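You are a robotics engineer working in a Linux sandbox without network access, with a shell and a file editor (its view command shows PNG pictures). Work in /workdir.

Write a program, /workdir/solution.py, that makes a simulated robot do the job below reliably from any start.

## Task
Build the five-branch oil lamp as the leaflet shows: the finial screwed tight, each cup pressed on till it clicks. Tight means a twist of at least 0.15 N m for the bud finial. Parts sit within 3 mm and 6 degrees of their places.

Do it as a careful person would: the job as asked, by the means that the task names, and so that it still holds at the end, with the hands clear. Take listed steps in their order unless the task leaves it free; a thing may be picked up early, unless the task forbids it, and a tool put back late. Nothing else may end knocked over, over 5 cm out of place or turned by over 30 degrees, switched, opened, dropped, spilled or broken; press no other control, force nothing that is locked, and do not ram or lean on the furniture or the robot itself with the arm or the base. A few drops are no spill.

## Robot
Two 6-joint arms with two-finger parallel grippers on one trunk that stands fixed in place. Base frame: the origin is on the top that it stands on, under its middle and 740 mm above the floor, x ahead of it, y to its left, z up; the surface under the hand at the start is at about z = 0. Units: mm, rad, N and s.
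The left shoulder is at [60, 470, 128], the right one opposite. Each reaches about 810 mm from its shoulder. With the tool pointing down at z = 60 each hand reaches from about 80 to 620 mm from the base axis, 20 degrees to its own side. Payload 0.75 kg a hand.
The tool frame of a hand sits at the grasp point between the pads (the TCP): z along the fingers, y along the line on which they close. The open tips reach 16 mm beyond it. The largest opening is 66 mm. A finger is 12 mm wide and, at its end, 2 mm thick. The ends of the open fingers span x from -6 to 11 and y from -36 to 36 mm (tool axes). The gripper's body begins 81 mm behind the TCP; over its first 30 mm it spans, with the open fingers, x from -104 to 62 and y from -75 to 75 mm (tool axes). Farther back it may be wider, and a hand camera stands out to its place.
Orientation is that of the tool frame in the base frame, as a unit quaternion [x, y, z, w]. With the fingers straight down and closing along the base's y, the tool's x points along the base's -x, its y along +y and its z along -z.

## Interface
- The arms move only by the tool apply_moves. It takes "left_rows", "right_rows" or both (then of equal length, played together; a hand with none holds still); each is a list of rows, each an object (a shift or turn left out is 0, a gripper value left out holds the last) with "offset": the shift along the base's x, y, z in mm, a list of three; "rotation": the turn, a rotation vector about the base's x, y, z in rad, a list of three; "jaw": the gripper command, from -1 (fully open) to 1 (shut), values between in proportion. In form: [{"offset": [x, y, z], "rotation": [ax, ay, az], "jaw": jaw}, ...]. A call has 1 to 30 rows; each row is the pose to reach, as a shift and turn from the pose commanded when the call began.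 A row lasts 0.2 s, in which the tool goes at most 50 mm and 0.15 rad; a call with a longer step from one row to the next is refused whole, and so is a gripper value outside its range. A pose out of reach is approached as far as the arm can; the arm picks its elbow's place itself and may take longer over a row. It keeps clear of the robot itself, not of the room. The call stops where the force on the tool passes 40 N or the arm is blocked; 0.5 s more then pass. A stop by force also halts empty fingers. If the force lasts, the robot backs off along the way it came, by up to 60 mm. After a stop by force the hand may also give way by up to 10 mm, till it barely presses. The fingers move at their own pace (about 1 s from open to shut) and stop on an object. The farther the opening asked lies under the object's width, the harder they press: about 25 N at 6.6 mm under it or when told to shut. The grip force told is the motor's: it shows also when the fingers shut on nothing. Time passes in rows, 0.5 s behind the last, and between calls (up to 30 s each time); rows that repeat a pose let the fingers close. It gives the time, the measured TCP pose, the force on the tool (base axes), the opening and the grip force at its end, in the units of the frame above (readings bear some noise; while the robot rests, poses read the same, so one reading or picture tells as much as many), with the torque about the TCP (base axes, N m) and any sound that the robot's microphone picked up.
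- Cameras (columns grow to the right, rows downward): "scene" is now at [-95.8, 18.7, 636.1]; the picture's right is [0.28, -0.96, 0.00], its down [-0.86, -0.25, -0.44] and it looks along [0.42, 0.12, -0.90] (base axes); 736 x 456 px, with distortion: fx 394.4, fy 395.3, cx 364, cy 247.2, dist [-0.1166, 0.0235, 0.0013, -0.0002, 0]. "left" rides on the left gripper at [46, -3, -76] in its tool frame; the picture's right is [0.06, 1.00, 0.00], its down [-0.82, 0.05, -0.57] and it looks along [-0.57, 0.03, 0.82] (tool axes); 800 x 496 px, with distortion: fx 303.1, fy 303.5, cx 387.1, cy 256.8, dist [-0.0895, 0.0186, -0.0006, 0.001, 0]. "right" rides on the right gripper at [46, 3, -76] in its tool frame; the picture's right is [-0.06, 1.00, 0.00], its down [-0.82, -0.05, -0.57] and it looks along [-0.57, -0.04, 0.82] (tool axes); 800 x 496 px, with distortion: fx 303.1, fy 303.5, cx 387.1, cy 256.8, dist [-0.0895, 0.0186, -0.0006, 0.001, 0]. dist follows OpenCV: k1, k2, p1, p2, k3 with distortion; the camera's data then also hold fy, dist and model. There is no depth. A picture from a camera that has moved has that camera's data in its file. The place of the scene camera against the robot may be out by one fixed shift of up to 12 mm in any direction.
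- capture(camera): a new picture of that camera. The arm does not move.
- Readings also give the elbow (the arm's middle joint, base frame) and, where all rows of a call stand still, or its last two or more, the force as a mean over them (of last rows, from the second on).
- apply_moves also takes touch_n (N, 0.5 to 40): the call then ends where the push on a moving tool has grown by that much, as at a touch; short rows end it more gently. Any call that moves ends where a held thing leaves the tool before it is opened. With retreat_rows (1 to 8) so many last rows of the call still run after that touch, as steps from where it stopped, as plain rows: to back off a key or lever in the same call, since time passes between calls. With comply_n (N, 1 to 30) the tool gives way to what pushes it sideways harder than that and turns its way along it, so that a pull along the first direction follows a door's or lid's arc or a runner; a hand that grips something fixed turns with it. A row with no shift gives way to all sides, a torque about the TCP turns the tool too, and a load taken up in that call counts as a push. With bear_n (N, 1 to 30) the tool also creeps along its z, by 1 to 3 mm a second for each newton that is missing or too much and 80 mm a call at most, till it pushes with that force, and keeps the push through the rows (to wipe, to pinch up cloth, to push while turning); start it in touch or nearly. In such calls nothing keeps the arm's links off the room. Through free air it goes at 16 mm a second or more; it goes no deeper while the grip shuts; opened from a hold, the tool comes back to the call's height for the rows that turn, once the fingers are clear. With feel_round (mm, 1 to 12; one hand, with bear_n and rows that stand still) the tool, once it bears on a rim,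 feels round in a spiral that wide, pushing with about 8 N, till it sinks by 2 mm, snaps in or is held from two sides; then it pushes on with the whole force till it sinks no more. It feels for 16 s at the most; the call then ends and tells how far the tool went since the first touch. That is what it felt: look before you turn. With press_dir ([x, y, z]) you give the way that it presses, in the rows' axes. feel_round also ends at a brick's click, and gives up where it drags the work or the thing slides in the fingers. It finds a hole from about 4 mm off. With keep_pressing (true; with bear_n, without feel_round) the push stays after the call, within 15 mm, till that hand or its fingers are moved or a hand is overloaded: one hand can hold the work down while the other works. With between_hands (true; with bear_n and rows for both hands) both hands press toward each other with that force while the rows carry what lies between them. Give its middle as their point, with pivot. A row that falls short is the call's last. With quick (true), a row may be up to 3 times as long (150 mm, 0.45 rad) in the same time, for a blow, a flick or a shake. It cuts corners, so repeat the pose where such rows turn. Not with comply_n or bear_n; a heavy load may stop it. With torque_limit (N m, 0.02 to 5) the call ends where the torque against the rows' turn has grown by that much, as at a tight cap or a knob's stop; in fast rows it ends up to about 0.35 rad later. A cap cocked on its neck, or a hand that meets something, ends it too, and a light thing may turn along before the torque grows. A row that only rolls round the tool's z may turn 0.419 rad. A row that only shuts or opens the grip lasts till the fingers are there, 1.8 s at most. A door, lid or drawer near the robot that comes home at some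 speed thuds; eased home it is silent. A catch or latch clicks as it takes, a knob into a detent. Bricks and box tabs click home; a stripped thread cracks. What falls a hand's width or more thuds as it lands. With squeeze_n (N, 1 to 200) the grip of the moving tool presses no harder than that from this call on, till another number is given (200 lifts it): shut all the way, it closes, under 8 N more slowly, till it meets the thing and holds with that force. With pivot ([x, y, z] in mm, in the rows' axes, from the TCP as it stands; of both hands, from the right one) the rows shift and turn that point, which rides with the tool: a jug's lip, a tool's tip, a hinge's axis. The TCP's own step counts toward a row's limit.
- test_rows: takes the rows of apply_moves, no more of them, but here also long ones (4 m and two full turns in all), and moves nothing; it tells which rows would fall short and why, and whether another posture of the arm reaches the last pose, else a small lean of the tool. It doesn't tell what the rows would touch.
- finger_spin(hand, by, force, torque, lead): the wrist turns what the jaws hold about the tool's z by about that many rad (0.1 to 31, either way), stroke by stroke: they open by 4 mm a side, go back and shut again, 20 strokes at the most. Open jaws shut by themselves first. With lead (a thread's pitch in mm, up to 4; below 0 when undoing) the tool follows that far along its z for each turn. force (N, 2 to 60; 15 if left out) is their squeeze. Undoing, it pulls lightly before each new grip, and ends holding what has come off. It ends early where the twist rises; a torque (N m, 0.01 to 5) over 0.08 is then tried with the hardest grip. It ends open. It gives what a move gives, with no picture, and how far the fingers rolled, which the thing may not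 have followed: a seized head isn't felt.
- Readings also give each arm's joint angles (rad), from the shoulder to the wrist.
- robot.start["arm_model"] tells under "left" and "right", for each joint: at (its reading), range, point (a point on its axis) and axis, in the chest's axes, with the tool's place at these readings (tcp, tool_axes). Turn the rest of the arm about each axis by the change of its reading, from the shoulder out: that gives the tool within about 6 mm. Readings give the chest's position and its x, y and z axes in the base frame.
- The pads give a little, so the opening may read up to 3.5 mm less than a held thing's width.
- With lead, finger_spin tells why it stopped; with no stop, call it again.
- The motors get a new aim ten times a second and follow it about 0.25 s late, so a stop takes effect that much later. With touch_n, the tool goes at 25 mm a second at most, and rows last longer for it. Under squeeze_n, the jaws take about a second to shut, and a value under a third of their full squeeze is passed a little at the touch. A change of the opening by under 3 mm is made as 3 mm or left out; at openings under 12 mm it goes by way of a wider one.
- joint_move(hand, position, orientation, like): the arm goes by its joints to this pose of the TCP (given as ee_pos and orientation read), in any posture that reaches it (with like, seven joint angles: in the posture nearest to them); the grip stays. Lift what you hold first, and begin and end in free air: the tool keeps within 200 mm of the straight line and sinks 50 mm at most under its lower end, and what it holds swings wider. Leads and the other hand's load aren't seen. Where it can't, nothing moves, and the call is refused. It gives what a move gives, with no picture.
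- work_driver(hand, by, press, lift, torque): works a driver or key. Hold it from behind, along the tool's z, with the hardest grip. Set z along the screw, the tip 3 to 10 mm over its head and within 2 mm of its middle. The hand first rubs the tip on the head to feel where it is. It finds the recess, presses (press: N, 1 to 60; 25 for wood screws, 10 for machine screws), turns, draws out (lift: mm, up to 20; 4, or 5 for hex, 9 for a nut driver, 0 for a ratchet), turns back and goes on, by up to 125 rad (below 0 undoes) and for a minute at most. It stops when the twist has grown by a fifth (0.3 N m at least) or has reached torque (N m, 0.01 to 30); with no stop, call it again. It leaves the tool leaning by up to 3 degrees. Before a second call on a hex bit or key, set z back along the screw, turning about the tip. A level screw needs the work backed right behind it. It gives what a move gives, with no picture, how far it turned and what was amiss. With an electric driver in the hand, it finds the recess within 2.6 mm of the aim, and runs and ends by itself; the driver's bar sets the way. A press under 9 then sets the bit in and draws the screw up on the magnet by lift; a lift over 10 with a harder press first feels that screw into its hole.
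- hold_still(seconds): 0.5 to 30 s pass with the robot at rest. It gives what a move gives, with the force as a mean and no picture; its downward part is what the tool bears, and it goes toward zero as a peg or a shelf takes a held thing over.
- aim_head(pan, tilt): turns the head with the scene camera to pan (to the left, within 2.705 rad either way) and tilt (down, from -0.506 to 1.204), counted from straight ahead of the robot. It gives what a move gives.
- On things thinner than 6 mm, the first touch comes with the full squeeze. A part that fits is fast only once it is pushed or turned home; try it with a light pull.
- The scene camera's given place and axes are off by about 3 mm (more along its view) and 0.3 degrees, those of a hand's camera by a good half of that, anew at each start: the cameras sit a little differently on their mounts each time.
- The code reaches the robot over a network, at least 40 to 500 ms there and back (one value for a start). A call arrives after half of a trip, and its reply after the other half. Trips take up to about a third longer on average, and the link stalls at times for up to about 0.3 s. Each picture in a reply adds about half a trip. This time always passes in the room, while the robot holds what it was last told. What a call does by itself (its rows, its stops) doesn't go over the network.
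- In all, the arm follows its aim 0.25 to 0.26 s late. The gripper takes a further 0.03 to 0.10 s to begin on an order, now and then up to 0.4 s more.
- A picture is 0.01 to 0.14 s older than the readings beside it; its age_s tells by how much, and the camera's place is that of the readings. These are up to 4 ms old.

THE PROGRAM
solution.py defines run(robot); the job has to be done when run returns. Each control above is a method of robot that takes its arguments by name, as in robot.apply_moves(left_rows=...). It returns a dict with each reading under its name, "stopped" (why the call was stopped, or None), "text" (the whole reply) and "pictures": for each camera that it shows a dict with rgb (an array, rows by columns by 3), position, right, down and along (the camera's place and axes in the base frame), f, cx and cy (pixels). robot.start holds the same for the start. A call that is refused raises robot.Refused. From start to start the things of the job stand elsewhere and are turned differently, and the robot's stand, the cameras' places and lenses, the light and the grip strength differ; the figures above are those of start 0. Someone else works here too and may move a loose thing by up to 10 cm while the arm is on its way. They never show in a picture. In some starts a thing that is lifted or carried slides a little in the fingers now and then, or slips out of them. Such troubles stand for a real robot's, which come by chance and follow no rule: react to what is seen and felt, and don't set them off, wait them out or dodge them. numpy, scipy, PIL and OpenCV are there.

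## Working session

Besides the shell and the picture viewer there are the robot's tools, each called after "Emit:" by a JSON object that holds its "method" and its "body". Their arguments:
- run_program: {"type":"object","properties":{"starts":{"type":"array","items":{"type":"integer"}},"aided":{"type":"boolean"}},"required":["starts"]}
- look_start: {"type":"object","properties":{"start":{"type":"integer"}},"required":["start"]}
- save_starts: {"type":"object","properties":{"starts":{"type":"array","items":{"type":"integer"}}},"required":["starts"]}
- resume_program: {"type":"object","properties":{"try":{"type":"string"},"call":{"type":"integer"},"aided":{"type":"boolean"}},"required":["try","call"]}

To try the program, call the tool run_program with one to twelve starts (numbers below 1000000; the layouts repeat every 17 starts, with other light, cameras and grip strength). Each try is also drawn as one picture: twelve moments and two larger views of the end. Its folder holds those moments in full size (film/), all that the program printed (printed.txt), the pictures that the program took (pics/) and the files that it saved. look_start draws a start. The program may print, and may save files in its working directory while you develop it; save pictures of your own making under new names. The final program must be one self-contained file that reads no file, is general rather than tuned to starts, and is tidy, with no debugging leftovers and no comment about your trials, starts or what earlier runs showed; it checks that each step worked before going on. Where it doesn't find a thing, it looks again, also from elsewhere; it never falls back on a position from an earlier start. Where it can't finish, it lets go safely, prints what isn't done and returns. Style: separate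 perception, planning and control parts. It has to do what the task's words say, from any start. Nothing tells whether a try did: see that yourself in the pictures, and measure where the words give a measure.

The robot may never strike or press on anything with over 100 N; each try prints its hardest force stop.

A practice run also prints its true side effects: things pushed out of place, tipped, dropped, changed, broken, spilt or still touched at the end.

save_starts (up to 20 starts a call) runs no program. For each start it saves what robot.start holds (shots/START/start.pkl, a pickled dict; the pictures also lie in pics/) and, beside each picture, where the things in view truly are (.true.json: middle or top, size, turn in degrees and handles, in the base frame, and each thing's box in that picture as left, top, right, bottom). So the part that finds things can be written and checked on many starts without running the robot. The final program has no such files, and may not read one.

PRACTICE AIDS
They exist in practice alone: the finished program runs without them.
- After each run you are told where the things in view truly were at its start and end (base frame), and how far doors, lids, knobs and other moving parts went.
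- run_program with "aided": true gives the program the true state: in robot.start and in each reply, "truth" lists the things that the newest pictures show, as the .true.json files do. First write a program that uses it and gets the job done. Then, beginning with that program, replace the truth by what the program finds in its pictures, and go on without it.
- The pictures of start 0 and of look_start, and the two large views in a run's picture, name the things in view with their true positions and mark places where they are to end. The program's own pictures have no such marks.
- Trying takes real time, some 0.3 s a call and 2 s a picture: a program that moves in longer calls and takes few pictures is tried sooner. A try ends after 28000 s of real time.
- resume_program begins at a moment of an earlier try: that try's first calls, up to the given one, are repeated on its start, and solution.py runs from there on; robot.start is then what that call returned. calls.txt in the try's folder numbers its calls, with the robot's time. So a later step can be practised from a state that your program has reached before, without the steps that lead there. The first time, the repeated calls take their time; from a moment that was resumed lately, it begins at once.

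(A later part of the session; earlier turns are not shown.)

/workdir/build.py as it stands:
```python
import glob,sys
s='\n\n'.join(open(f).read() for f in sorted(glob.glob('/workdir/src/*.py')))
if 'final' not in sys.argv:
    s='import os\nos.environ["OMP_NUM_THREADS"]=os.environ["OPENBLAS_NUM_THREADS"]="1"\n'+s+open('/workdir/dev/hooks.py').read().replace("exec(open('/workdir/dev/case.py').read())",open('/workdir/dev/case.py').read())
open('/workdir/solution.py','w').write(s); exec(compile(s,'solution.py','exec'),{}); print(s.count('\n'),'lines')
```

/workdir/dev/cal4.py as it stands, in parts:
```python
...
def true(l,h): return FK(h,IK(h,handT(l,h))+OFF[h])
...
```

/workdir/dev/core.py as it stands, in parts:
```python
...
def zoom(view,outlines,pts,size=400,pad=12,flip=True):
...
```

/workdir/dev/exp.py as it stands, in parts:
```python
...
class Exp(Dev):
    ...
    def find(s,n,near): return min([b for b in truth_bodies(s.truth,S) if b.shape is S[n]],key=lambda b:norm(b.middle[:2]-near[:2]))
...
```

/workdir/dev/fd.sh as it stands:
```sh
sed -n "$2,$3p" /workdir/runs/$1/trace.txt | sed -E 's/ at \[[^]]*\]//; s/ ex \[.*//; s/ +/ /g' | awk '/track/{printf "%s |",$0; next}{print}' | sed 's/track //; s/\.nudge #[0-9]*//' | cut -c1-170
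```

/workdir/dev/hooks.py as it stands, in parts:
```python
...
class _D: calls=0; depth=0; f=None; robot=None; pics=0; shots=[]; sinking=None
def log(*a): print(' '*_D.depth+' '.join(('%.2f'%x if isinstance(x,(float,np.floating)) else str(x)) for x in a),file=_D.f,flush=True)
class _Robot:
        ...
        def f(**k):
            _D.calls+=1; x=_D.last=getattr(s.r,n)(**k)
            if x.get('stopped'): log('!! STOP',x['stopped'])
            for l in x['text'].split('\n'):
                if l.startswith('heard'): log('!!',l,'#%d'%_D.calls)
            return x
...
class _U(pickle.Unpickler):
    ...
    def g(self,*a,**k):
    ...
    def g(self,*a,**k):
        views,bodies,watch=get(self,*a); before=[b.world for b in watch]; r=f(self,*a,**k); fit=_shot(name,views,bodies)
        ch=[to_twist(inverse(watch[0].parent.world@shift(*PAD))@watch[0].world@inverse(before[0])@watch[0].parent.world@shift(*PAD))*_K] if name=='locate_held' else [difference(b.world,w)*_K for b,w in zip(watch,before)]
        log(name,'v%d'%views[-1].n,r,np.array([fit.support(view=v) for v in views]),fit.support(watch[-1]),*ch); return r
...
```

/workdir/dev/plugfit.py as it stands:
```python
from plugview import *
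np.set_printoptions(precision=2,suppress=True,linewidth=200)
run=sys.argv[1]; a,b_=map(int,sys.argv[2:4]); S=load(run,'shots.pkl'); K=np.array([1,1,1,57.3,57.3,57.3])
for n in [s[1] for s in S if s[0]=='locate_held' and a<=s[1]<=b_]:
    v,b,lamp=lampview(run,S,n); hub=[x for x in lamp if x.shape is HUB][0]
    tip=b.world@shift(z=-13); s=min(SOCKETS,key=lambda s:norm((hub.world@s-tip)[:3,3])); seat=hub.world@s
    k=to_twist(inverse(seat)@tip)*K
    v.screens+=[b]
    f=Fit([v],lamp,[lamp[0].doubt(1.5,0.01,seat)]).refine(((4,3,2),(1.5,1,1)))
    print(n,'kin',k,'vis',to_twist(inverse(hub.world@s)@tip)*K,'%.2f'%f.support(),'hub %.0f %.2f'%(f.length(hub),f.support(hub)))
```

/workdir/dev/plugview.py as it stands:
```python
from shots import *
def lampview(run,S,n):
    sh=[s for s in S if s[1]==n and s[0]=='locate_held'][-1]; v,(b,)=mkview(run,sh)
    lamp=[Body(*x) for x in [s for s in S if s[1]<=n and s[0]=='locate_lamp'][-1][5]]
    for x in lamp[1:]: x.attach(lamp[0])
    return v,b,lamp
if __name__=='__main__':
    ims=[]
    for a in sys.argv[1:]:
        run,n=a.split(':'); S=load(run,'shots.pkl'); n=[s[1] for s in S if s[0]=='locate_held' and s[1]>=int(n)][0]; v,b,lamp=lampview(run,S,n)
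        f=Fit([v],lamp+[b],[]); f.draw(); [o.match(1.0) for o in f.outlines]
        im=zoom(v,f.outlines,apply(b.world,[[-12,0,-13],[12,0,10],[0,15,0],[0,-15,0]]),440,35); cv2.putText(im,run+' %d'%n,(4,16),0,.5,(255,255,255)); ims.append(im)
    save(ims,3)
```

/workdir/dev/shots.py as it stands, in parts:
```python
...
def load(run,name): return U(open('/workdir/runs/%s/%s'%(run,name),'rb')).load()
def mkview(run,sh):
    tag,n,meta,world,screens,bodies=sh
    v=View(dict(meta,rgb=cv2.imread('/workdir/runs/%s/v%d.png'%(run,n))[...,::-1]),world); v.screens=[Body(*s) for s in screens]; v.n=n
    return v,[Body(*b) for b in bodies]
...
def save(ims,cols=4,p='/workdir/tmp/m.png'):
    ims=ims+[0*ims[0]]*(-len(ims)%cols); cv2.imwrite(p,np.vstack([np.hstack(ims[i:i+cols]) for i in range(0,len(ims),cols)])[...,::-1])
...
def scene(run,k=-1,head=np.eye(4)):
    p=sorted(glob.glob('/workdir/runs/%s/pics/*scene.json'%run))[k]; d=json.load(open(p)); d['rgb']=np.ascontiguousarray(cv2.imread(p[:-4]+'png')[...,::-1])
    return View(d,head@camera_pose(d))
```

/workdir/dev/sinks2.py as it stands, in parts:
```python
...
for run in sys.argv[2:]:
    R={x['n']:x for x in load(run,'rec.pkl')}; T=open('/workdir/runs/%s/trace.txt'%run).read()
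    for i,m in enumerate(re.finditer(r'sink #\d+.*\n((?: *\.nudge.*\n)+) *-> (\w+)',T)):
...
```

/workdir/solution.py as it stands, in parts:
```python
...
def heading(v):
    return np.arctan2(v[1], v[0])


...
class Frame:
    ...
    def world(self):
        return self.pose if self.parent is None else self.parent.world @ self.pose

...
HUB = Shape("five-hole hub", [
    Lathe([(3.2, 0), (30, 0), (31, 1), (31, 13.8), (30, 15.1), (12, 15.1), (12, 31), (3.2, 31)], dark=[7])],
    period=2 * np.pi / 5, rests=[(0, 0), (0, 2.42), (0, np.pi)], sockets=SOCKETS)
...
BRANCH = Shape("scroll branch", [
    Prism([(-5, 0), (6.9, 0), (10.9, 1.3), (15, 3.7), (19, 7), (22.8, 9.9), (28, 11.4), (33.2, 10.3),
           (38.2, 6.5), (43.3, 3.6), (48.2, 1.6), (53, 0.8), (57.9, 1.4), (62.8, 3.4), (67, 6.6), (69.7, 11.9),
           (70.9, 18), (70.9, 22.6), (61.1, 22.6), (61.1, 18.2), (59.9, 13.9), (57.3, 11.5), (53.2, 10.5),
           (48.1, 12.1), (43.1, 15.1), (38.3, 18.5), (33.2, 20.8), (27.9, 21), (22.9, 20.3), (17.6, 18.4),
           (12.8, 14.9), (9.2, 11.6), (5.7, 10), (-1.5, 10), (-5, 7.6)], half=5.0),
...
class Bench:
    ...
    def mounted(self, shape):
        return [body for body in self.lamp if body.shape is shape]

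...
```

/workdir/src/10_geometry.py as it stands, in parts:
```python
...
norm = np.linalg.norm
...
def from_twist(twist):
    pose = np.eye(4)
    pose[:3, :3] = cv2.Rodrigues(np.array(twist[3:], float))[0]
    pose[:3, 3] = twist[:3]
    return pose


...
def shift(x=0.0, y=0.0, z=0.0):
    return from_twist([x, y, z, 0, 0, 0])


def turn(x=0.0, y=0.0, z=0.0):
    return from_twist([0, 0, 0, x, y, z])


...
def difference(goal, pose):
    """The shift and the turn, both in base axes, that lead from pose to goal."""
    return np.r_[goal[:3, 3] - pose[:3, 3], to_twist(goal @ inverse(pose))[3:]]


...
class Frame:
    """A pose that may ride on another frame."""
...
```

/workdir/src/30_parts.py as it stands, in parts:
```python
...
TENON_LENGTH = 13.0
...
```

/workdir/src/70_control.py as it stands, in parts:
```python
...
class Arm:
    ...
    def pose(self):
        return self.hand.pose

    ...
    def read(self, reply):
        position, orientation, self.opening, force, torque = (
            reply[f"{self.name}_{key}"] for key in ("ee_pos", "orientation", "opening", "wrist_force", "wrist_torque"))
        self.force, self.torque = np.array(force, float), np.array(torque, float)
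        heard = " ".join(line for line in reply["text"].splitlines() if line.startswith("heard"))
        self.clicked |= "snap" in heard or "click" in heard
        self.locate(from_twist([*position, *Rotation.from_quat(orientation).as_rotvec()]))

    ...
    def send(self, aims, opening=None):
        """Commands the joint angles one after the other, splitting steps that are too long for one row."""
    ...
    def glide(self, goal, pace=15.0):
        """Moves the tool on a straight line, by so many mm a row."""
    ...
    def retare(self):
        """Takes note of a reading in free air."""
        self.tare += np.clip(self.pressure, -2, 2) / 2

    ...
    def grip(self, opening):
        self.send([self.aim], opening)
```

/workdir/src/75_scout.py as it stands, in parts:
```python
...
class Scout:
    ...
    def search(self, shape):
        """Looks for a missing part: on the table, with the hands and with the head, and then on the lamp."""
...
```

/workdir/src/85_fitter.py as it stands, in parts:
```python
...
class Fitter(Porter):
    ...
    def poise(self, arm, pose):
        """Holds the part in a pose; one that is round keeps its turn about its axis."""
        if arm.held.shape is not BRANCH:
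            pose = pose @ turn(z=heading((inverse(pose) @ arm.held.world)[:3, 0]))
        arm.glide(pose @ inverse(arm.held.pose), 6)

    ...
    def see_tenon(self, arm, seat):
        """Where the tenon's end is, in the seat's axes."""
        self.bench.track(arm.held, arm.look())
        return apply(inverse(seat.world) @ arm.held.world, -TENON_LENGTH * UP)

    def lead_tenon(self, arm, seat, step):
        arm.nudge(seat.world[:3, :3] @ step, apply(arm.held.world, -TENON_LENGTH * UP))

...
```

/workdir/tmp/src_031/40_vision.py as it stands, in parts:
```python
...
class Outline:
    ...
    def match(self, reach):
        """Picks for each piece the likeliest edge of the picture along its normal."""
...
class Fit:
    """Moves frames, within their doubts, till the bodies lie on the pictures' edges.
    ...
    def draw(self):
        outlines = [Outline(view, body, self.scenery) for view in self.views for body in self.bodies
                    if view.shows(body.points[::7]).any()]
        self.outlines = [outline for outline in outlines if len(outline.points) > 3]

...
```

```bash
cd /workdir; bash dev/fd.sh 040_start6 1 200 | sed -E 's/ sup [0-9.]+ [0-9.]+//; s/F \[[^]]*\]//'
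```

```text
OFFSET (0, 0) 1
.glide #454 miss [ 0.11 -1.66 -1.47 0.09 -0.22 0.04]  p0.0
feed #454 t3
 v455 tip [ 2.13 -1.34 9.59 -4.84 -5.23 -0.08] sw 0.1 |  [ 0.31 -0.32 -3. ]  p1.1
 v457 tip [ 1.43 -0.91 7.14 -4.82 -5.35 0.05] sw 0.0 |  [ 0.34 0.25 -3. ]  p-0.4
 v459 tip [ 1.87 -1.75 2.41 -4.47 -5.36 0.12] sw 0.1 |  [-0.02 -0.31 -1.21]  p-1.4
 v461 tip [ 2.18 -1.85 1.55 -4.49 -5.51 0.15] sw 0.1 |  [ 0.03 -0.53 -1. ]  p2.5
 v463 tip [ 1.93 -1.69 1.08 -4.49 -5.5 0.11] sw 0.1 |  [ 0.04 -0.33 -1. ]  p2.8
 v465 tip [ 0.14 -1.43 0.23 -4.38 -4.99 -0.07] sw -0.0 |  [-0.44 0.84 -0.3 ]  p1.4
 v467 tip [ 0.07 -1.49 -0.08 -4.39 -1.97 -0.2 ] sw -3.2 |  [-0.62 0.39 -0.8 ]  p2.4
 v469 tip [ 0.22 -1.46 -0.12 -4.36 -1.98 -0.18] sw 0.0 |  [-0.68 -0.17 -0.55]  p1.9
 v471 tip [ 0.37 -1.34 -0.21 -4.37 -2.07 -0.24] sw 0.1 |  [-0.56 -0.63 -0.7 ]  p4.3
 v473 tip [ 0.51 -1.11 -0.29 -4.39 -2.12 -0.27] sw 0.1 |  [-0.34 -1.01 0.09]  p4.0
 v475 tip [-0.73 0.52 -0.36 -4.25 -1.68 -0.5 ] sw -0.1 |  [-0.19 -0.33 -0.01]  p4.0
 v477 tip [-0.65 0.85 -0.44 -4.16 -1.75 -0.5 ] sw 0.1 |  [-0.04 -0.55 0. ]  p2.7
 v479 tip [-0.72 1.14 -0.41 -4.17 -1.7 -0.52] sw -0.0 |  [ 0.11 -0.41 -0.44]  p2.7
 v481 tip [-2.03 2.29 -0.48 -3.94 -1.32 -0.49] sw 0.0 |  [ 0.34 0.79 -0.44]  p0.8
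 v483 tip [-2.03 2.43 -0.43 -4.01 -1.21 -0.54] sw -0.1 |  [ 0.43 0.84 -0.8 ]  p3.3
 v485 tip [-2.04 2.38 -0.43 -4.04 -1. -0.65] sw -0.3 |  [ 0.39 0.82 -0.24]  p2.0
 v487 tip [-1.98 2.33 -0.47 -3.93 -0.58 -0.75] sw -0.5 |  [ 0.38 0.78 -0.65]  p1.9
 v489 tip [-2.02 2.13 -0.53 -3.8 1.3 -1.01] sw -2.1 | -> False
.glide #490 miss [-0.62 -1.4 0.77 -0.42 -0.52 0.15]  p0.0
v491 tip [-0.97 2.23 8.62 -3.48 0.88 -1.2 ] sw -0.2 |OFFSET (0, 0) -1
.glide #492 miss [ 0.85 -2.53 -2.6 -0.01 -0.2 0.18]  p0.0
feed #492 t103
 v493 tip [ 3.57 1.94 10.13 5.27 -5.44 -0.2 ] sw 0.0 |  [ 1. -1.1 -3. ]  p0.4
 v495 tip [ 1.67 1.52 5.54 5.44 -5.15 -0.1 ] sw 0.0 |  [ 0.07 -0.09 -2.77]  p-0.6
 v497 tip [ 1.69 1.22 3.19 5.46 -5.06 -0.07] sw -0.0 |  [-0.11 -0.21 -1.6 ]  p0.6
 v499 tip [ 0.48 1.04 2.56 5.56 -4.79 -0.08] sw 0.0 |  [-0.64 0.46 -1.28]  p-0.0
 v501 tip [ 0.97 0.92 0.83 5.55 -4.81 -0.04] sw -0.1 |  [-0.54 0.11 -1. ]  p3.2
 v503 tip [ 0.98 1.1 -0.46 5.56 -4.7 0.06] sw -0.1 |  [ 0.05 0.05 -0.26]  p2.4
 v505 tip [ 0.85 1.17 -0.52 5.51 -4.66 0.06] sw 0.0 |  [ 0.53 0.02 -0.54]  p2.1
 v507 tip [ 0.73 1.17 -0.45 5.45 -4.58 0.04] sw -0.1 |  [ 0.95 -0.04 -0.63]  p3.8
 v509 tip [ 0.66 1.12 -0.47 5.44 -4.59 0.02] sw 0.0 |  [ 1.09 -0.29 -0.06]  p4.8
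 v511 tip [-0.98 0.67 -0.59 5.44 -4.2 -0.05] sw 0.0 |  [0.7 0.39 0.26]  p0.8
 v513 tip [-0.95 0.59 -0.62 5.49 -4.23 0.02] sw 0.0 |  [ 0.81 0.19 -0.8 ]  p3.8
 v515 tip [-0.94 0.42 -0.61 5.49 -4.19 0.05] sw -0.1 |  [ 0.82 0.19 -0.07]  p5.6
 v517 tip [-1.08 0.31 -0.69 5.7 -3.75 0.03] sw -0.5 |  [0.77 0.27 0.5 ]  p3.0
 v519 tip [-1.2 0.02 -0.53 5.78 -3.51 0.02] sw -0.2 |  [ 0.73 0.34 -0.34]  p5.5
 v521 tip [-1.25 -0.41 -0.53 5.85 -3.44 0.08] sw -0.1 |  [0.56 0.28 0.49]  p-1.3
 v523 tip [-1.18 -3.17 -0.77 5.83 -3.65 0.27] sw 0.1 |  [-0.65 -0.47 -0.8 ]  p4.4
 v525 tip [-1.16 -3.29 -0.98 5.85 -3.57 0.27] sw -0.1 |  [-0.64 -0.49 0.14]  p4.0
 v527 tip [-0.97 -3.28 -1.14 5.78 -3.54 0.38] sw -0.0 |  [-0.57 -0.6 0.01]  p5.3
 v529 tip [-0.81 -3.13 -1.22 5.73 -3.5 0.49] sw -0.1 |  [-0.52 -0.7 0.42]  p8.8
 v531 tip [-0.77 -3.05 -1.36 5.57 -3.2 0.34] sw -0.1 |  [-0.51 -0.72 0.5 ]  p5.9
 v533 tip [-0.9 -2.91 -1.16 5.49 -3.12 0.32] sw -0.0 | -> False
.glide #534 miss [ 0.62 -2.96 0.18 -0.34 -0.24 -0.03]  p0.0
v535 tip [ 1.44 -2.94 9.42 5.45 -3.47 0.3 ] sw -0.1 |OFFSET (0, 0) 1
.glide #536 miss [ 2.2 -2.34 -1.93 -0.05 -0.57 -0.16]  p0.0
feed #536 t219
 v537 tip [ 4. 0.25 9.92 -4.82 -5.37 0.15] sw -0.1 |  [ 1.94 -0.9 -3. ]  p2.7
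 v539 tip [ 1.31 -0.45 8.15 -4.67 -4.82 0.23] sw -0.1 |  [ 0.57 0.49 -3. ]  p-0.1
 v541 tip [ 1.65 -1.08 4.25 -4.76 -4.94 0.16] sw 0.0 |  [ 0.31 0.05 -2.13]  p0.7
 v543 tip [ 2.43 -1.88 0.89 -4.85 -5. 0.15] sw -0.0 |  [ 0.1 -0.7 -1. ]  p0.3
 v545 tip [ 1.44 -3.69 0.12 -4.68 -5.09 0.33] sw 0.2 |  [-1.35 -0.73 -0.3 ]  p1.0
 v547 tip [ 0.48 -2.49 -0.16 -4.9 -4.69 0.02] sw -0.0 |  [-0.88 -0.09 -0.8 ]  p2.8
 v549 tip [-0.54 -2.33 -0.21 -4.87 -4.36 -0.02] sw -0.1 |  [-1.06 0.22 -0.38]  p2.5
 v551 tip [-0.84 -2.4 -0.32 -4.88 -4.26 0.02] sw -0.0 |  [-0.99 0.11 -0.5 ]  p3.5
 v553 tip [-0.94 -2.52 -0.33 -5.02 -4.01 0.11] sw -0.2 |  [-0.85 -0.13 -0.17]  p1.0
 v555 tip [-0.97 -2.3 -0.24 -5.25 -2.71 0.25] sw -1.3 |  [-0.68 -0.42 -0.8 ]  p3.6
 v557 tip [-1.05 -1.42 -0.28 -5.23 -2.29 0.35] sw -0.4 |  [-0.6 -0.55 -0.15]  p4.5
 v559 tip [-1.22 -0.95 -0.19 -5.29 -1.88 0.08] sw -0.4 |  [-0.66 -0.45 0.15]  p1.3
 v561 tip [-1.06 0.04 -0.36 -5.29 -1.74 -0.05] sw -0.1 |  [-0.61 -0.55 -0.8 ]  p3.8
 v563 tip [-0.9 0.56 -0.29 -5.28 -1.7 -0.1 ] sw -0.0 |  [-0.31 -0.5 -0.05]  p3.1
 v565 tip [-2.46 2.56 -0.25 -4.86 -0.99 -0.17] sw -0.3 |  [ 0.29 1.09 -0.31]  p0.9
 v567 tip [-2.65 3.04 -0.11 -4.88 -0.43 -0.28] sw -0.5 |  [ 0.29 1.09 -0.8 ]  p0.7
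 v569 tip [-0.92 3.41 -0.19 -4.82 0.58 -0.57] sw -1.6 |  [ 0.83 0.17 -0.8 ]  p5.7
 v571 tip [-0.97 3.5 -0.17 -4.78 0.64 -0.58] sw -0.1 |  [0.81 0.2 0.5 ]  p2.5
 v573 tip [-1.16 3.53 -0.29 -4.73 0.65 -0.72] sw -0.0 |  [ 0.74 0.32 -0.51]  p5.0
 v575 tip [-1.4 3.5 -0.13 -4.7 0.79 -0.76] sw -0.1 |  [0.65 0.47 0.33]  p2.3
 v577 tip [-1.49 3.38 -0.16 -4.67 0.86 -0.85] sw -0.0 | -> False
.glide #578 miss [ 0.33 -1.98 -1.43 -0.27 -0.38 -0.33]  p0.0
v579 tip [-0.5 3.49 10.54 -4.4 0.37 -0.58] sw 0.0 |
```

```bash
cd /workdir/dev; grep -l "feel_round" ../runs/*/calls.txt ../old/* 2>/dev/null | head; ls ../runs/036_start6 | grep -v "^v\|^state" ; ls ../runs/036_start6/pics | tail -3; python plugfit.py 036_start6 453 559 | cut -c1-130 | tail -32; grep -n "plug #453" -A75 ../runs/036_start6/trace.txt | grep -v locate_held | grep "rub\|sink\|->" | head
```

```text
calls.txt
film
film.png
pics
printed.txt
rec.pkl
shots.pkl
solution.py
trace.txt
995_right.png
997_right.json
997_right.png
453 kin [ 26.41  -7.97  25.56  -0.06  -0.83 -10.44] vis [ 26.21  -7.9   25.57  -0.08  -0.91 -10.44] 0.84 hub 17 0.84
455 kin [ 1.3  -2.47 10.63 -3.93  2.83  0.04] vis [ 1.5  -2.61 10.48 -4.03  2.91  0.09] 0.87 hub 46 0.85
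465 kin [-3.46  0.31  0.28 -2.45  5.08 -0.75] vis [-3.53  0.09  0.04 -2.52  5.14 -0.68] 0.84 hub 31 0.88
467 kin [-3.42  0.24  0.17 -2.35  5.34 -0.74] vis [-3.55  0.01 -0.03 -2.41  5.38 -0.67] 0.84 hub 30 0.99
469 kin [-3.25  0.24  0.38 -2.27  5.57 -0.74] vis [-3.39  0.    0.07 -2.34  5.64 -0.68] 0.84 hub 27 0.98
471 kin [-3.13  0.29  0.3  -2.3   5.55 -0.75] vis [-3.21  0.04  0.08 -2.36  5.61 -0.68] 0.84 hub 25 0.99
473 kin [-3.09  0.4   0.28 -2.28  5.56 -0.76] vis [-3.18  0.15  0.06 -2.34  5.61 -0.7 ] 0.85 hub 25 1.00
475 kin [-2.99  0.33  0.2  -2.26  5.73 -0.65] vis [-3.12  0.23  0.06 -2.32  5.77 -0.59] 0.84 hub 25 0.96
477 kin [-2.7   0.34 -0.01 -2.29  5.92 -0.62] vis [-2.89  0.28 -0.16 -2.35  5.96 -0.55] 0.84 hub 26 0.98
479 kin [-2.57  0.44 -0.08 -2.35  6.15 -0.6 ] vis [-2.78  0.36 -0.27 -2.41  6.16 -0.54] 0.86 hub 26 0.97
481 kin [-2.44  0.48 -0.23 -2.39  6.53 -0.57] vis [-2.64  0.52 -0.3  -2.45  6.56 -0.52] 0.84 hub 27 0.96
483 kin [-2.9   0.78  1.12 -2.69  8.86 -0.77] vis [-2.95  0.69  0.74 -2.77  8.88 -0.72] 0.84 hub 31 0.89
485 kin [-2.48  1.12  0.25 -2.74  9.67 -0.76] vis [-2.45  1.04 -0.05 -2.82  9.7  -0.73] 0.84 hub 31 0.90
487 kin [-2.04  1.64 -0.41 -2.78 10.99 -0.85] vis [-2.1   1.5  -0.56 -2.84 11.   -0.82] 0.86 hub 30 0.96
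496 kin [ 297.84 -150.45  -44.57  -17.2    10.22  118.68] vis [ 297.84 -150.45  -44.57  -17.2    10.22  118.68] 0.00 hub 0 0.00
516 kin [ 190.55  120.78  -47.8    22.74    1.3  -172.55] vis [ 190.55  120.78  -47.8    22.74    1.3  -172.55] 0.00 hub 0 0.00
524 kin [23.71 10.64 24.88  0.52  0.09 12.02] vis [23.64 10.56 24.76  0.57  0.06 12.06] 0.81 hub 391 0.81
526 kin [-1.16 -0.35 11.91 -3.98  4.16 -0.39] vis [-1.34 -0.65 11.43 -3.9   4.08 -0.42] 0.74 hub 287 0.78
538 kin [-0.79 -0.52 -1.06 -3.25  4.1  -2.6 ] vis [-0.74 -0.64 -1.27 -3.17  4.05 -2.62] 0.78 hub 400 0.77
540 kin [-0.57 -0.31 -1.47 -3.16  4.12 -2.76] vis [-0.47 -0.36 -1.55 -3.09  4.07 -2.79] 0.79 hub 403 0.79
542 kin [-0.53 -0.32 -1.37 -3.13  4.15 -2.8 ] vis [-0.4  -0.38 -1.49 -3.06  4.1  -2.82] 0.80 hub 402 0.79
544 kin [-0.02 -0.06 -1.88 -3.02  4.14 -2.89] vis [-0.04 -0.07 -2.19 -2.98  4.09 -2.86] 0.80 hub 407 0.79
546 kin [ 0.08 -0.16 -3.55 -2.96  4.2  -3.09] vis [ 0.08 -0.06 -3.49 -2.9   4.18 -3.08] 0.78 hub 413 0.77
556 kin [ -0.11   0.35 -13.43   1.59   0.54  -1.7 ] vis [  0.03   0.28 -13.56   1.66   0.52  -1.7 ] 0.75 hub 455 0.75
504-   sink #455 t1198
514-    -> False
515-   rub #464 t1221
540-    -> False
555-   sink #497 t1324
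560-    -> True
566- perform #507 t1346 right scroll branch at [ 300. -199.   14.] grip [22.  0. 14.] lean 0.50i -> seat [221. -25.  99.] q [0.95 0.47 1.34 0.55 1.44 1.29]
```

```bash
cd /workdir/dev; sed -n 450,453p ../runs/036_start6/calls.txt | cut -c1-200; grep -l feel_round ../runs/*/solution.py | head -3; cat > t1.py <<'E'
from shots import *
for run in ('036_start6',):
  for p in sorted(glob.glob('/workdir/runs/%s/state_*.pkl'%run),key=lambda p:int(p.split('_')[-2]) if p.split('_')[-2].isdigit() else int(p.split('_')[-3])):
    job=load(run,p.split('/')[-1])[0]; h=job.bench.mounted(HUB)
    if h: print(p.split('/')[-1],h[0].world[:3,3].round(1),round(np.degrees(heading(h[0].world[:3,0]))%72,1),[round(np.degrees(heading(b.world[:3,0]))%72,1) for b in job.bench.mounted(BRANCH)])
print(json.load(open(glob.glob('/workdir/shots/6/*/*scene.true.json')[0])) if 0 else '')
E
python t1.py; python - <<'E'
import cv2,numpy as np
a=[cv2.imread('/workdir/runs/036_start6/v%d.png'%n) for n in (449,451,453,465)]
cv2.imwrite('/workdir/tmp/m.png',cv2.resize(np.vstack([np.hstack(a[:2]),np.hstack(a[2:])]),None,fx=.8,fy=.8,interpolation=cv2.INTER_AREA))
E
```

```text
450 765.1 s apply_moves
451 765.4 s capture
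452 767.3 s apply_moves
453 767.6 s capture
state_118_step.pkl [200.6 -14.6  84.4] 38.0 []
state_165_step.pkl [200.4 -15.2  84.3] 37.9 []
state_211_step.pkl [200.5 -15.1  84. ] 38.0 []
state_233_start_thread.pkl [201.1 -15.1  83.8] 37.9 []
state_412_step.pkl [200.5 -14.8  84.5] 37.9 []
state_433_step.pkl [200.5 -14.8  84.5] 37.9 []
state_453_plug.pkl [201.  -16.1  83.9] 48.2 []
state_491_step.pkl [201.  -16.1  83.9] 48.2 []
state_524_plug.pkl [201.5 -16.   84.1] 36.0 []
state_559_step.pkl [201.3 -16.2  84. ] 36.1 [np.float64(35.9)]
state_582_step.pkl [201.3 -16.2  84. ] 36.1 [np.float64(35.9)]
state_604_plug.pkl [200.7 -15.9  83.9] 35.9 [np.float64(36.0)]
state_689_step.pkl [200.6 -15.9  83.8] 36.1 [np.float64(36.0), np.float64(35.9)]
state_708_plug.pkl [200.8 -16.2  84. ] 36.0 [np.float64(35.9), np.float64(35.7)]
state_742_step.pkl [201.  -16.5  84. ] 36.0 [np.float64(35.8), np.float64(35.5), np.float64(35.8)]
state_761_plug.pkl [200.7 -16.5  83.6] 35.9 [np.float64(36.0), np.float64(35.5), np.float64(35.6)]
state_855_step.pkl [201.  -16.6  83.7] 36.0 [np.float64(36.2), np.float64(35.4), np.float64(35.8), np.float64(35.7)]
state_879_step.pkl [201.  -16.6  83.7] 36.0 [np.float64(36.2), np.float64(35.4), np.float64(35.8), np.float64(35.7)]
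state_899_plug.pkl [200.7 -16.8  83.8] 36.1 [np.float64(36.3), np.float64(36.2), np.float64(35.8), np.float64(35.4)]
state_922_step.pkl [200.6 -16.9  83.8] 36.1 [np.float64(36.1), np.float64(36.1), np.float64(35.8), np.float64(35.9), np.float64(36.0)]
state_941_set_cup.pkl [200.5 -16.8  83.8] 36.2 [np.float64(36.1), np.float64(36.2), np.float64(35.5), np.float64(36.0), np.float64(36.0)]
state_969_step.pkl [201.3 -16.1  84.1] 35.9 [np.float64(35.9), np.float64(35.9), np.float64(35.3), np.float64(35.7), np.float64(35.8)]
state_987_set_cup.pkl [200.4 -16.7  84. ] 36.1 [np.float64(36.0), np.float64(36.3), np.float64(35.5), np.float64(35.8), np.float64(36.7)]
state_1015_step.pkl [200.6 -16.4  83.9] 36.5 [np.float64(36.1), np.float64(36.6), np.float64(35.8), np.float64(35.9), np.float64(36.9)]
state_1035_set_cup.pkl [201.  -16.8  83.8] 36.5 [np.float64(36.5), np.float64(36.6), np.float64(35.5), np.float64(36.0), np.float64(36.4)]
state_1066_step.pkl [201.4 -16.2  83.3] 36.0 [np.float64(35.7), np.float64(36.2), np.float64(35.1), np.float64(36.0), np.float64(35.4)]
state_1088_set_cup.pkl [201.3 -17.2  84.2] 36.5 [np.float64(36.2), np.float64(35.8), np.float64(36.2), np.float64(36.9), np.float64(37.1)]
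state_1130_step.pkl [200.4 -16.2  83.5] 36.4 [np.float64(36.1), np.float64(35.9), np.float64(36.3), np.float64(36.8), np.float64(37.0)]
state_1150_set_cup.pkl [200.6 -16.3  84. ] 36.2 [np.float64(36.2), np.float64(35.6), np.float64(36.0), np.float64(36.3), np.float64(36.3)]
state_1180_step.pkl [200.2 -16.7  84.5] 36.1 [np.float64(36.0), np.float64(36.1), np.float64(35.9), np.float64(36.1), np.float64(36.1)]
```

View /workdir/tmp/m.png

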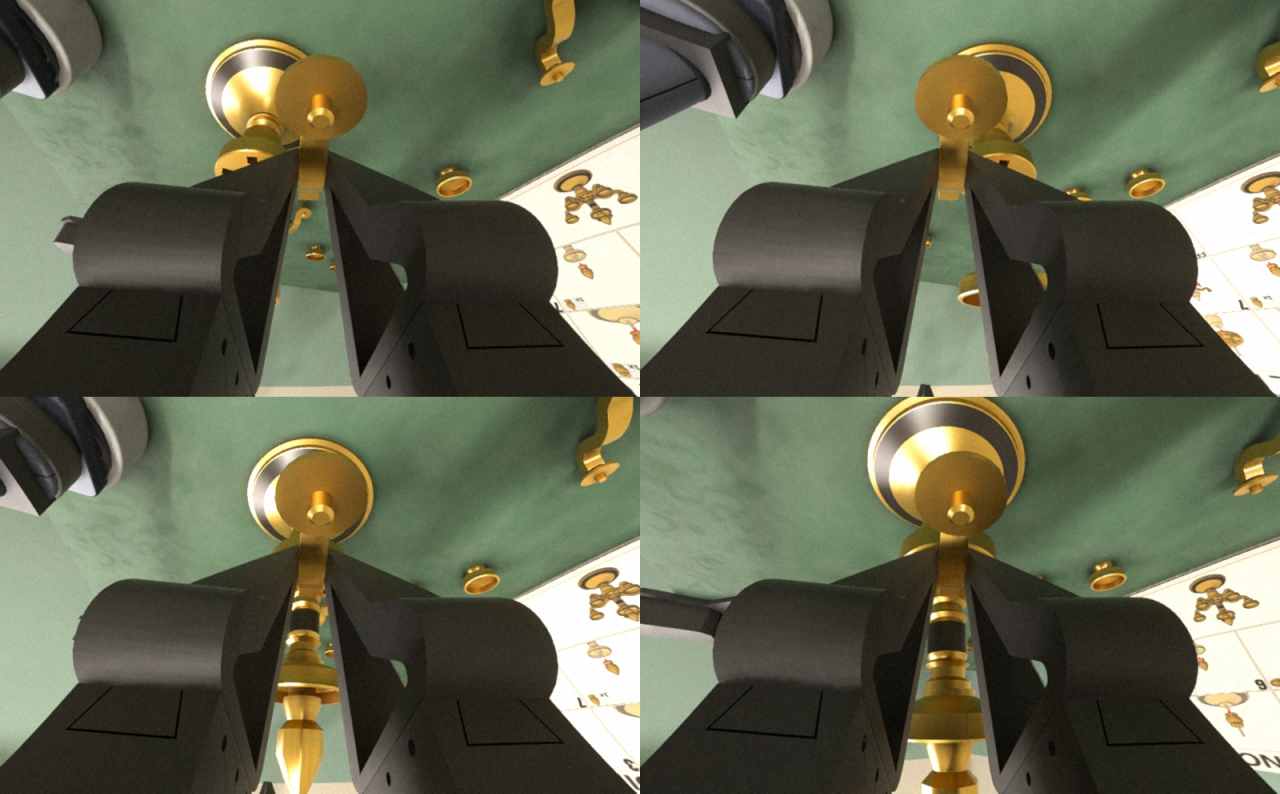

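```bash
cd /workdir/dev; cat > t1.py <<'E'
from shots import *
import re
for run in sys.argv[1:]:
  T=open('/workdir/runs/%s/trace.txt'%run).read(); out=[]
  for p in sorted(glob.glob('/workdir/runs/%s/state_*_plug.pkl'%run)+glob.glob('/workdir/runs/%s/state_*thread.pkl'%run),key=lambda p:int(re.search(r'state_(\d+)',p)[1])):
    job,_,name,a=load(run,p.split('/')[-1]); h=job.bench.mounted(HUB); n=re.search(r'state_(\d+)',p)[1]
    seg=T[T.index('%s #%s '%(name,n)):]; seg=seg[:seg.find('\nstep')]
    out.append('%s%s:%.1f x%d%s'%(n,'io'[int(a[0].grip.pose[0,0]>0)],np.degrees(heading(h[0].world[:3,0]))%72,seg.count('rub #'),'+' if 'inspect' in seg else '-'))
  print(run,'  '.join(out))
E
python t1.py 036_start{0,5,6,8,13,16}; cat > t2.py <<'E'
from shots import *
ims=[]
for n in (449,451):
    sh=[s for s in load('036_start6','shots.pkl') if s[1]==n and s[0]=='locate_lamp'][-1]; v,bs=mkview('036_start6',sh); f=Fit([v],bs,[]); f.draw(); [o.match(1.0) for o in f.outlines]
    sc=v.screens; v.screens=[]; g=Fit([v],sc[:2],[]); g.draw(); [o.match(1.0) for o in g.outlines]
    ims.append(zoom(v,f.outlines+g.outlines,bs[2].points,600,60))
save(ims,2)
E
python t2.py; grep -n "socket" ../src/20_solids.py
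```

```text
036_start0 268i:27.1 x0-  522o:26.6 x1+  576i:23.9 x1+  650o:23.6 x1+  695o:23.8 x1+
036_start5 237i:51.9 x0-  526i:51.4 x1+  574o:51.5 x1+  655o:51.0 x1+  703o:51.4 x4-  890o:51.3 x4-  1078o:51.1 x4-  1267o:50.9 x4-
036_start6 233i:37.9 x0-  453o:48.2 x1-  524i:36.0 x1+  604i:35.9 x2+  708o:36.0 x1+  761o:35.9 x3+  899o:36.1 x1+
036_start8 243i:70.7 x0-  463o:50.6 x1+  520i:50.2 x4-
036_start13 246i:68.1 x0-  370i:67.7 x0-  602i:67.0 x1+  715i:67.0 x2+  819o:67.0 x1+  889o:67.0 x2-  1046i:67.0 x1-  1120i:67.1 x2+  1202o:66.8 x4-  1409i:66.9 x1+
036_start16 285i:9.2 x0-  521i:62.4 x1+  633i:62.5 x4-  783i:62.5 x4+  943i:62.5 x1+  1014i:62.2 x4-  1184i:62.2 x3-  1337i:62.2 x4-  1523i:62.2 x4-  1712i:62.3 x1-  1794i:62.3 x4-  1980i:62.3 x4-  2157i:62.3 x4-  2338i:62.3 x1+  2394i:62.5 x3-  2571i:62.2 x2+
206:    """Solids, and the dark mouths of square sockets in a face that looks up.
214:    def __init__(self, name, solids, period=0.0, rests=((0, 0),), sockets=(), spacing=5.0):
215:        self.name, self.solids, self.period, self.sockets = name, solids, period, sockets
229:        for socket in self.sockets:
230:            if eye[2] > socket[2, 3]:
232:                    side = socket @ turn(z=quarter * np.pi / 2)Traceback (most recent call last):
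  File "/workdir/dev/t2.py", line 5, in <module>
    sc=v.screens; v.screens=[]; g=Fit([v],sc[:2],[]); g.draw(); [o.match(1.0) for o in g.outlines]
                                                      ~~~~~~^^
  File "/workdir/src/40_vision.py", line 206, in draw
    outlines = [Outline(view, body, self.scenery) for view in self.views for body in self.bodies
                ~~~~~~~^^^^^^^^^^^^^^^^^^^^^^^^^^
  File "/workdir/src/40_vision.py", line 101, in __init__
    points, tangents, outsides, kinds = body.shape.edges(eye, spacing)
                                        ~~~~~~~~~~~~~~~~^^^^^^^^^^^^^^
  File "/workdir/src/20_solids.py", line 226, in edges
    found = [edges for solid in self.solids for edges in solid.edges(eye, spacing)]
                                                         ^^^^^^^^^^^
AttributeError: 'Hull' object has no attribute 'edges'
```

View /workdir/tmp/m.png

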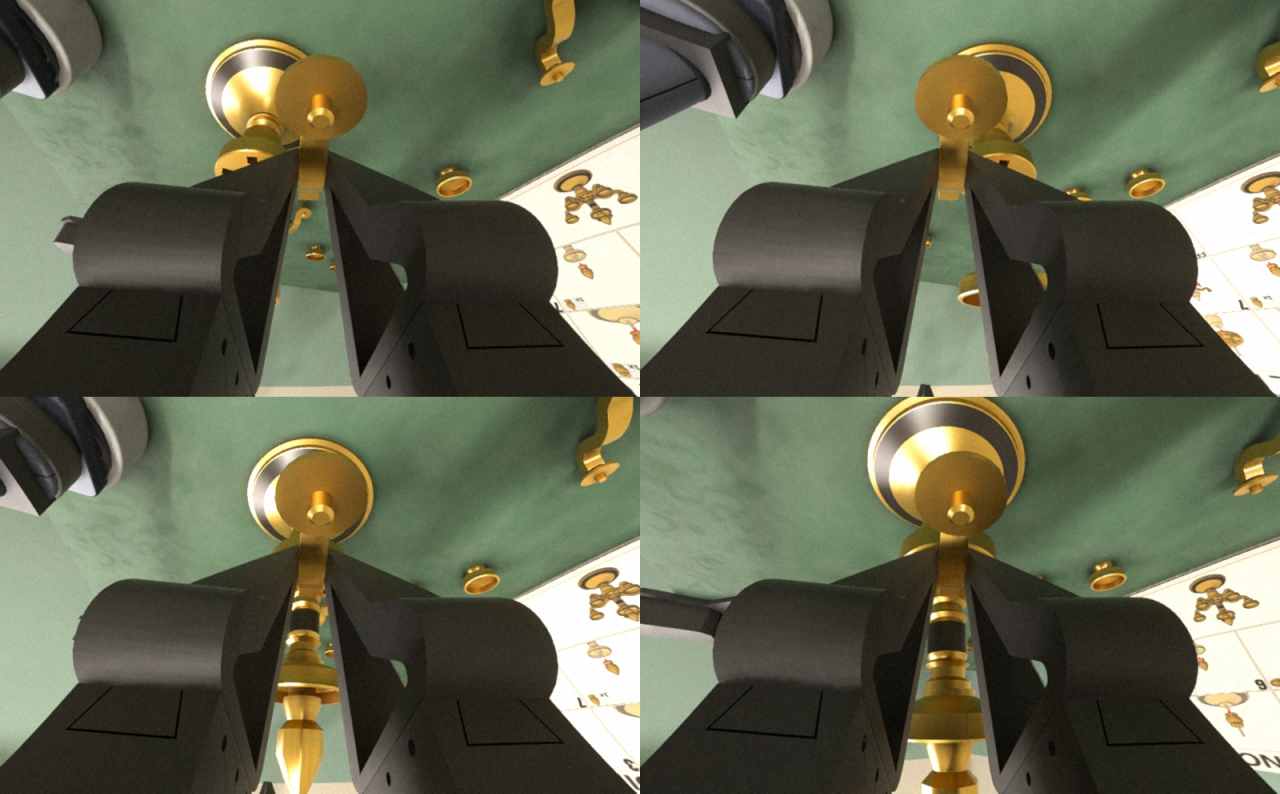

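```bash
cd /workdir/dev; cat > case.py <<'E'
RESUME=('036_start6',453,'plug')
def resumed(job,obj,name,a):
    move=a[0]; arm,seat0=move.arm,move.station.seat; arm.drive=np.zeros(6); arm.tare=0; h0=arm.held.pose
    hub=seat0.parent; hub.pose=hub.pose@turn(z=np.radians(37.9-48.2)); seat=Frame(seat0.pose@shift(-.5,0),hub)
    def trial(tx,ty,short,wig):
        d=np.array([np.sign(ty),-np.sign(tx)]); hold=arm.held.pose; st=0
        obj.poise(arm, seat.world @ from_twist([*(-short*d), 8, tx, ty, 0]) @ shift(z=TENON_LENGTH))
        for _ in range(24):
            *place,h=obj.see_tenon(arm,seat)
            if h<-3 or st>6 or norm(difference(arm.held.pose, hold)[3:])>.05: break
            if h>1.5: arm.retare()
            st+= st>0 or h<0.1
            miss=-(short if not st else -0.3)*d-place
            if st:
                obj.lead_tenon(arm,seat,[*np.clip(.7*miss,-.8,.8),-np.clip((3-arm.pressure)/3,-.3,.8)])
                if wig:
                    w=np.eye(6)[5]*wig; arm.send([arm.aim+k*w for k in (1,1,-1,-1,1,1,-1,-1,0,0)])
            else: obj.lead_tenon(arm,seat,[*.7*miss,-(np.clip(h/2,.8,3) if norm(miss)<.7+.4*h else 0)])
        return h
    for t in [(0,0,0,0),(0,0,0,.07),(.08,-.08,.5,.07),(-.08,-.08,.5,.07),(.08,-.08,.5,0),(0,0,0,0),(-.08,.06,.5,.07)]:
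        n=_D.calls; log('TRIAL',t); h=trial(*t); print(t,round(h,1),_D.calls-n)
        arm.glide(shift(z=TENON_LENGTH + 9 + (seat.world - move.part.world)[2, 3]) @ arm.pose, 6)
        obj.see_tenon(arm,seat)
        if norm(difference(h0,arm.held.pose)[3:])>.2: break
E
cd ..; python build.py
```

```text
2553 lines
```

Emit:
{"method": "resume_program", "body": {"try": "036_start6", "call": 453, "aided": true}}

```text
start 6: the program ran to its end; ended at 1000 s after 196 calls; force stops 0; side effects: lamp branch is still touched; picture: runs/041_start6/film.png
truly, at the start (base frame, mm): lamp foot middle [200.0, -12.0, 100.0], turned 55.0 degrees; bulb stem middle [503.0, 254.0, 22.0], turned 129.0 degrees; five-hole hub middle [491.0, 103.0, 16.0], turned -92.0 degrees; banded stem middle [317.0, -132.0, 26.0], turned -136.0 degrees; top bowl middle [353.0, -202.0, 11.0], turned 13.0 degrees; scroll branch middle [374.0, 145.0, 14.0], turned -28.0 degrees; scroll branch middle [164.0, 133.0, 14.0], turned 141.0 degrees; scroll branch middle [280.0, 355.0, 8.0], turned -176.0 degrees; scroll branch middle [343.0, 8.0, 14.0], turned -124.0 degrees; scroll branch middle [209.0, 234.0, 14.0], turned -129.0 degrees; bud finial middle [186.0, -161.0, 26.0], turned 12.0 degrees; wick cup middle [395.0, -87.0, 13.0], turned 165.0 degrees; wick cup middle [389.0, -320.0, 13.0], turned -147.0 degrees; wick cup middle [448.0, -14.0, 13.0], turned 81.0 degrees; wick cup middle [229.0, -322.0, 13.0], turned 139.0 degrees; wick cup middle [470.0, -365.0, 13.0], turned -177.0 degrees
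truly, at the end (base frame, mm): lamp foot middle [201.0, -14.0, 100.0], turned 53.0 degrees; five-hole hub middle [201.0, -13.0, 99.0], turned -108.0 degrees; banded stem middle [200.0, -14.0, 141.0], turned -81.0 degrees; top bowl middle [201.0, -13.0, 178.0], turned 87.0 degrees; scroll branch middle [374.0, 145.0, 14.0], turned -28.0 degrees; scroll branch middle [179.0, 42.0, 128.0], turned 110.0 degrees; scroll branch middle [280.0, 355.0, 8.0], turned -176.0 degrees; scroll branch middle [300.0, -197.0, 14.0], turned 90.0 degrees; scroll branch middle [209.0, 234.0, 14.0], turned -129.0 degrees; bud finial middle [201.0, -14.0, 215.0], turned 154.0 degrees; wick cup middle [395.0, -87.0, 13.0], turned 165.0 degrees; wick cup middle [389.0, -320.0, 13.0], turned -147.0 degrees; wick cup middle [448.0, -14.0, 13.0], turned 81.0 degrees; wick cup middle [229.0, -322.0, 13.0], turned 139.0 degrees; wick cup middle [470.0, -365.0, 13.0], turned -177.0 degrees; branch board middle [374.0, 309.0, 10.0], turned -94.0 degrees
(0, 0, 0, 0) -3.3 22
(0, 0, 0, 0.07) -2.1 35
(0.08, -0.08, 0.5, 0.07) -3.2 14
(-0.08, -0.08, 0.5, 0.07) -4.2 18
(0.08, -0.08, 0.5, 0) -1.9 30
(0, 0, 0, 0) -2.1 26
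(-0.08, 0.06, 0.5, 0.07) 0.1 37
calls 649 real 601 cpu 20 lamp 6
```

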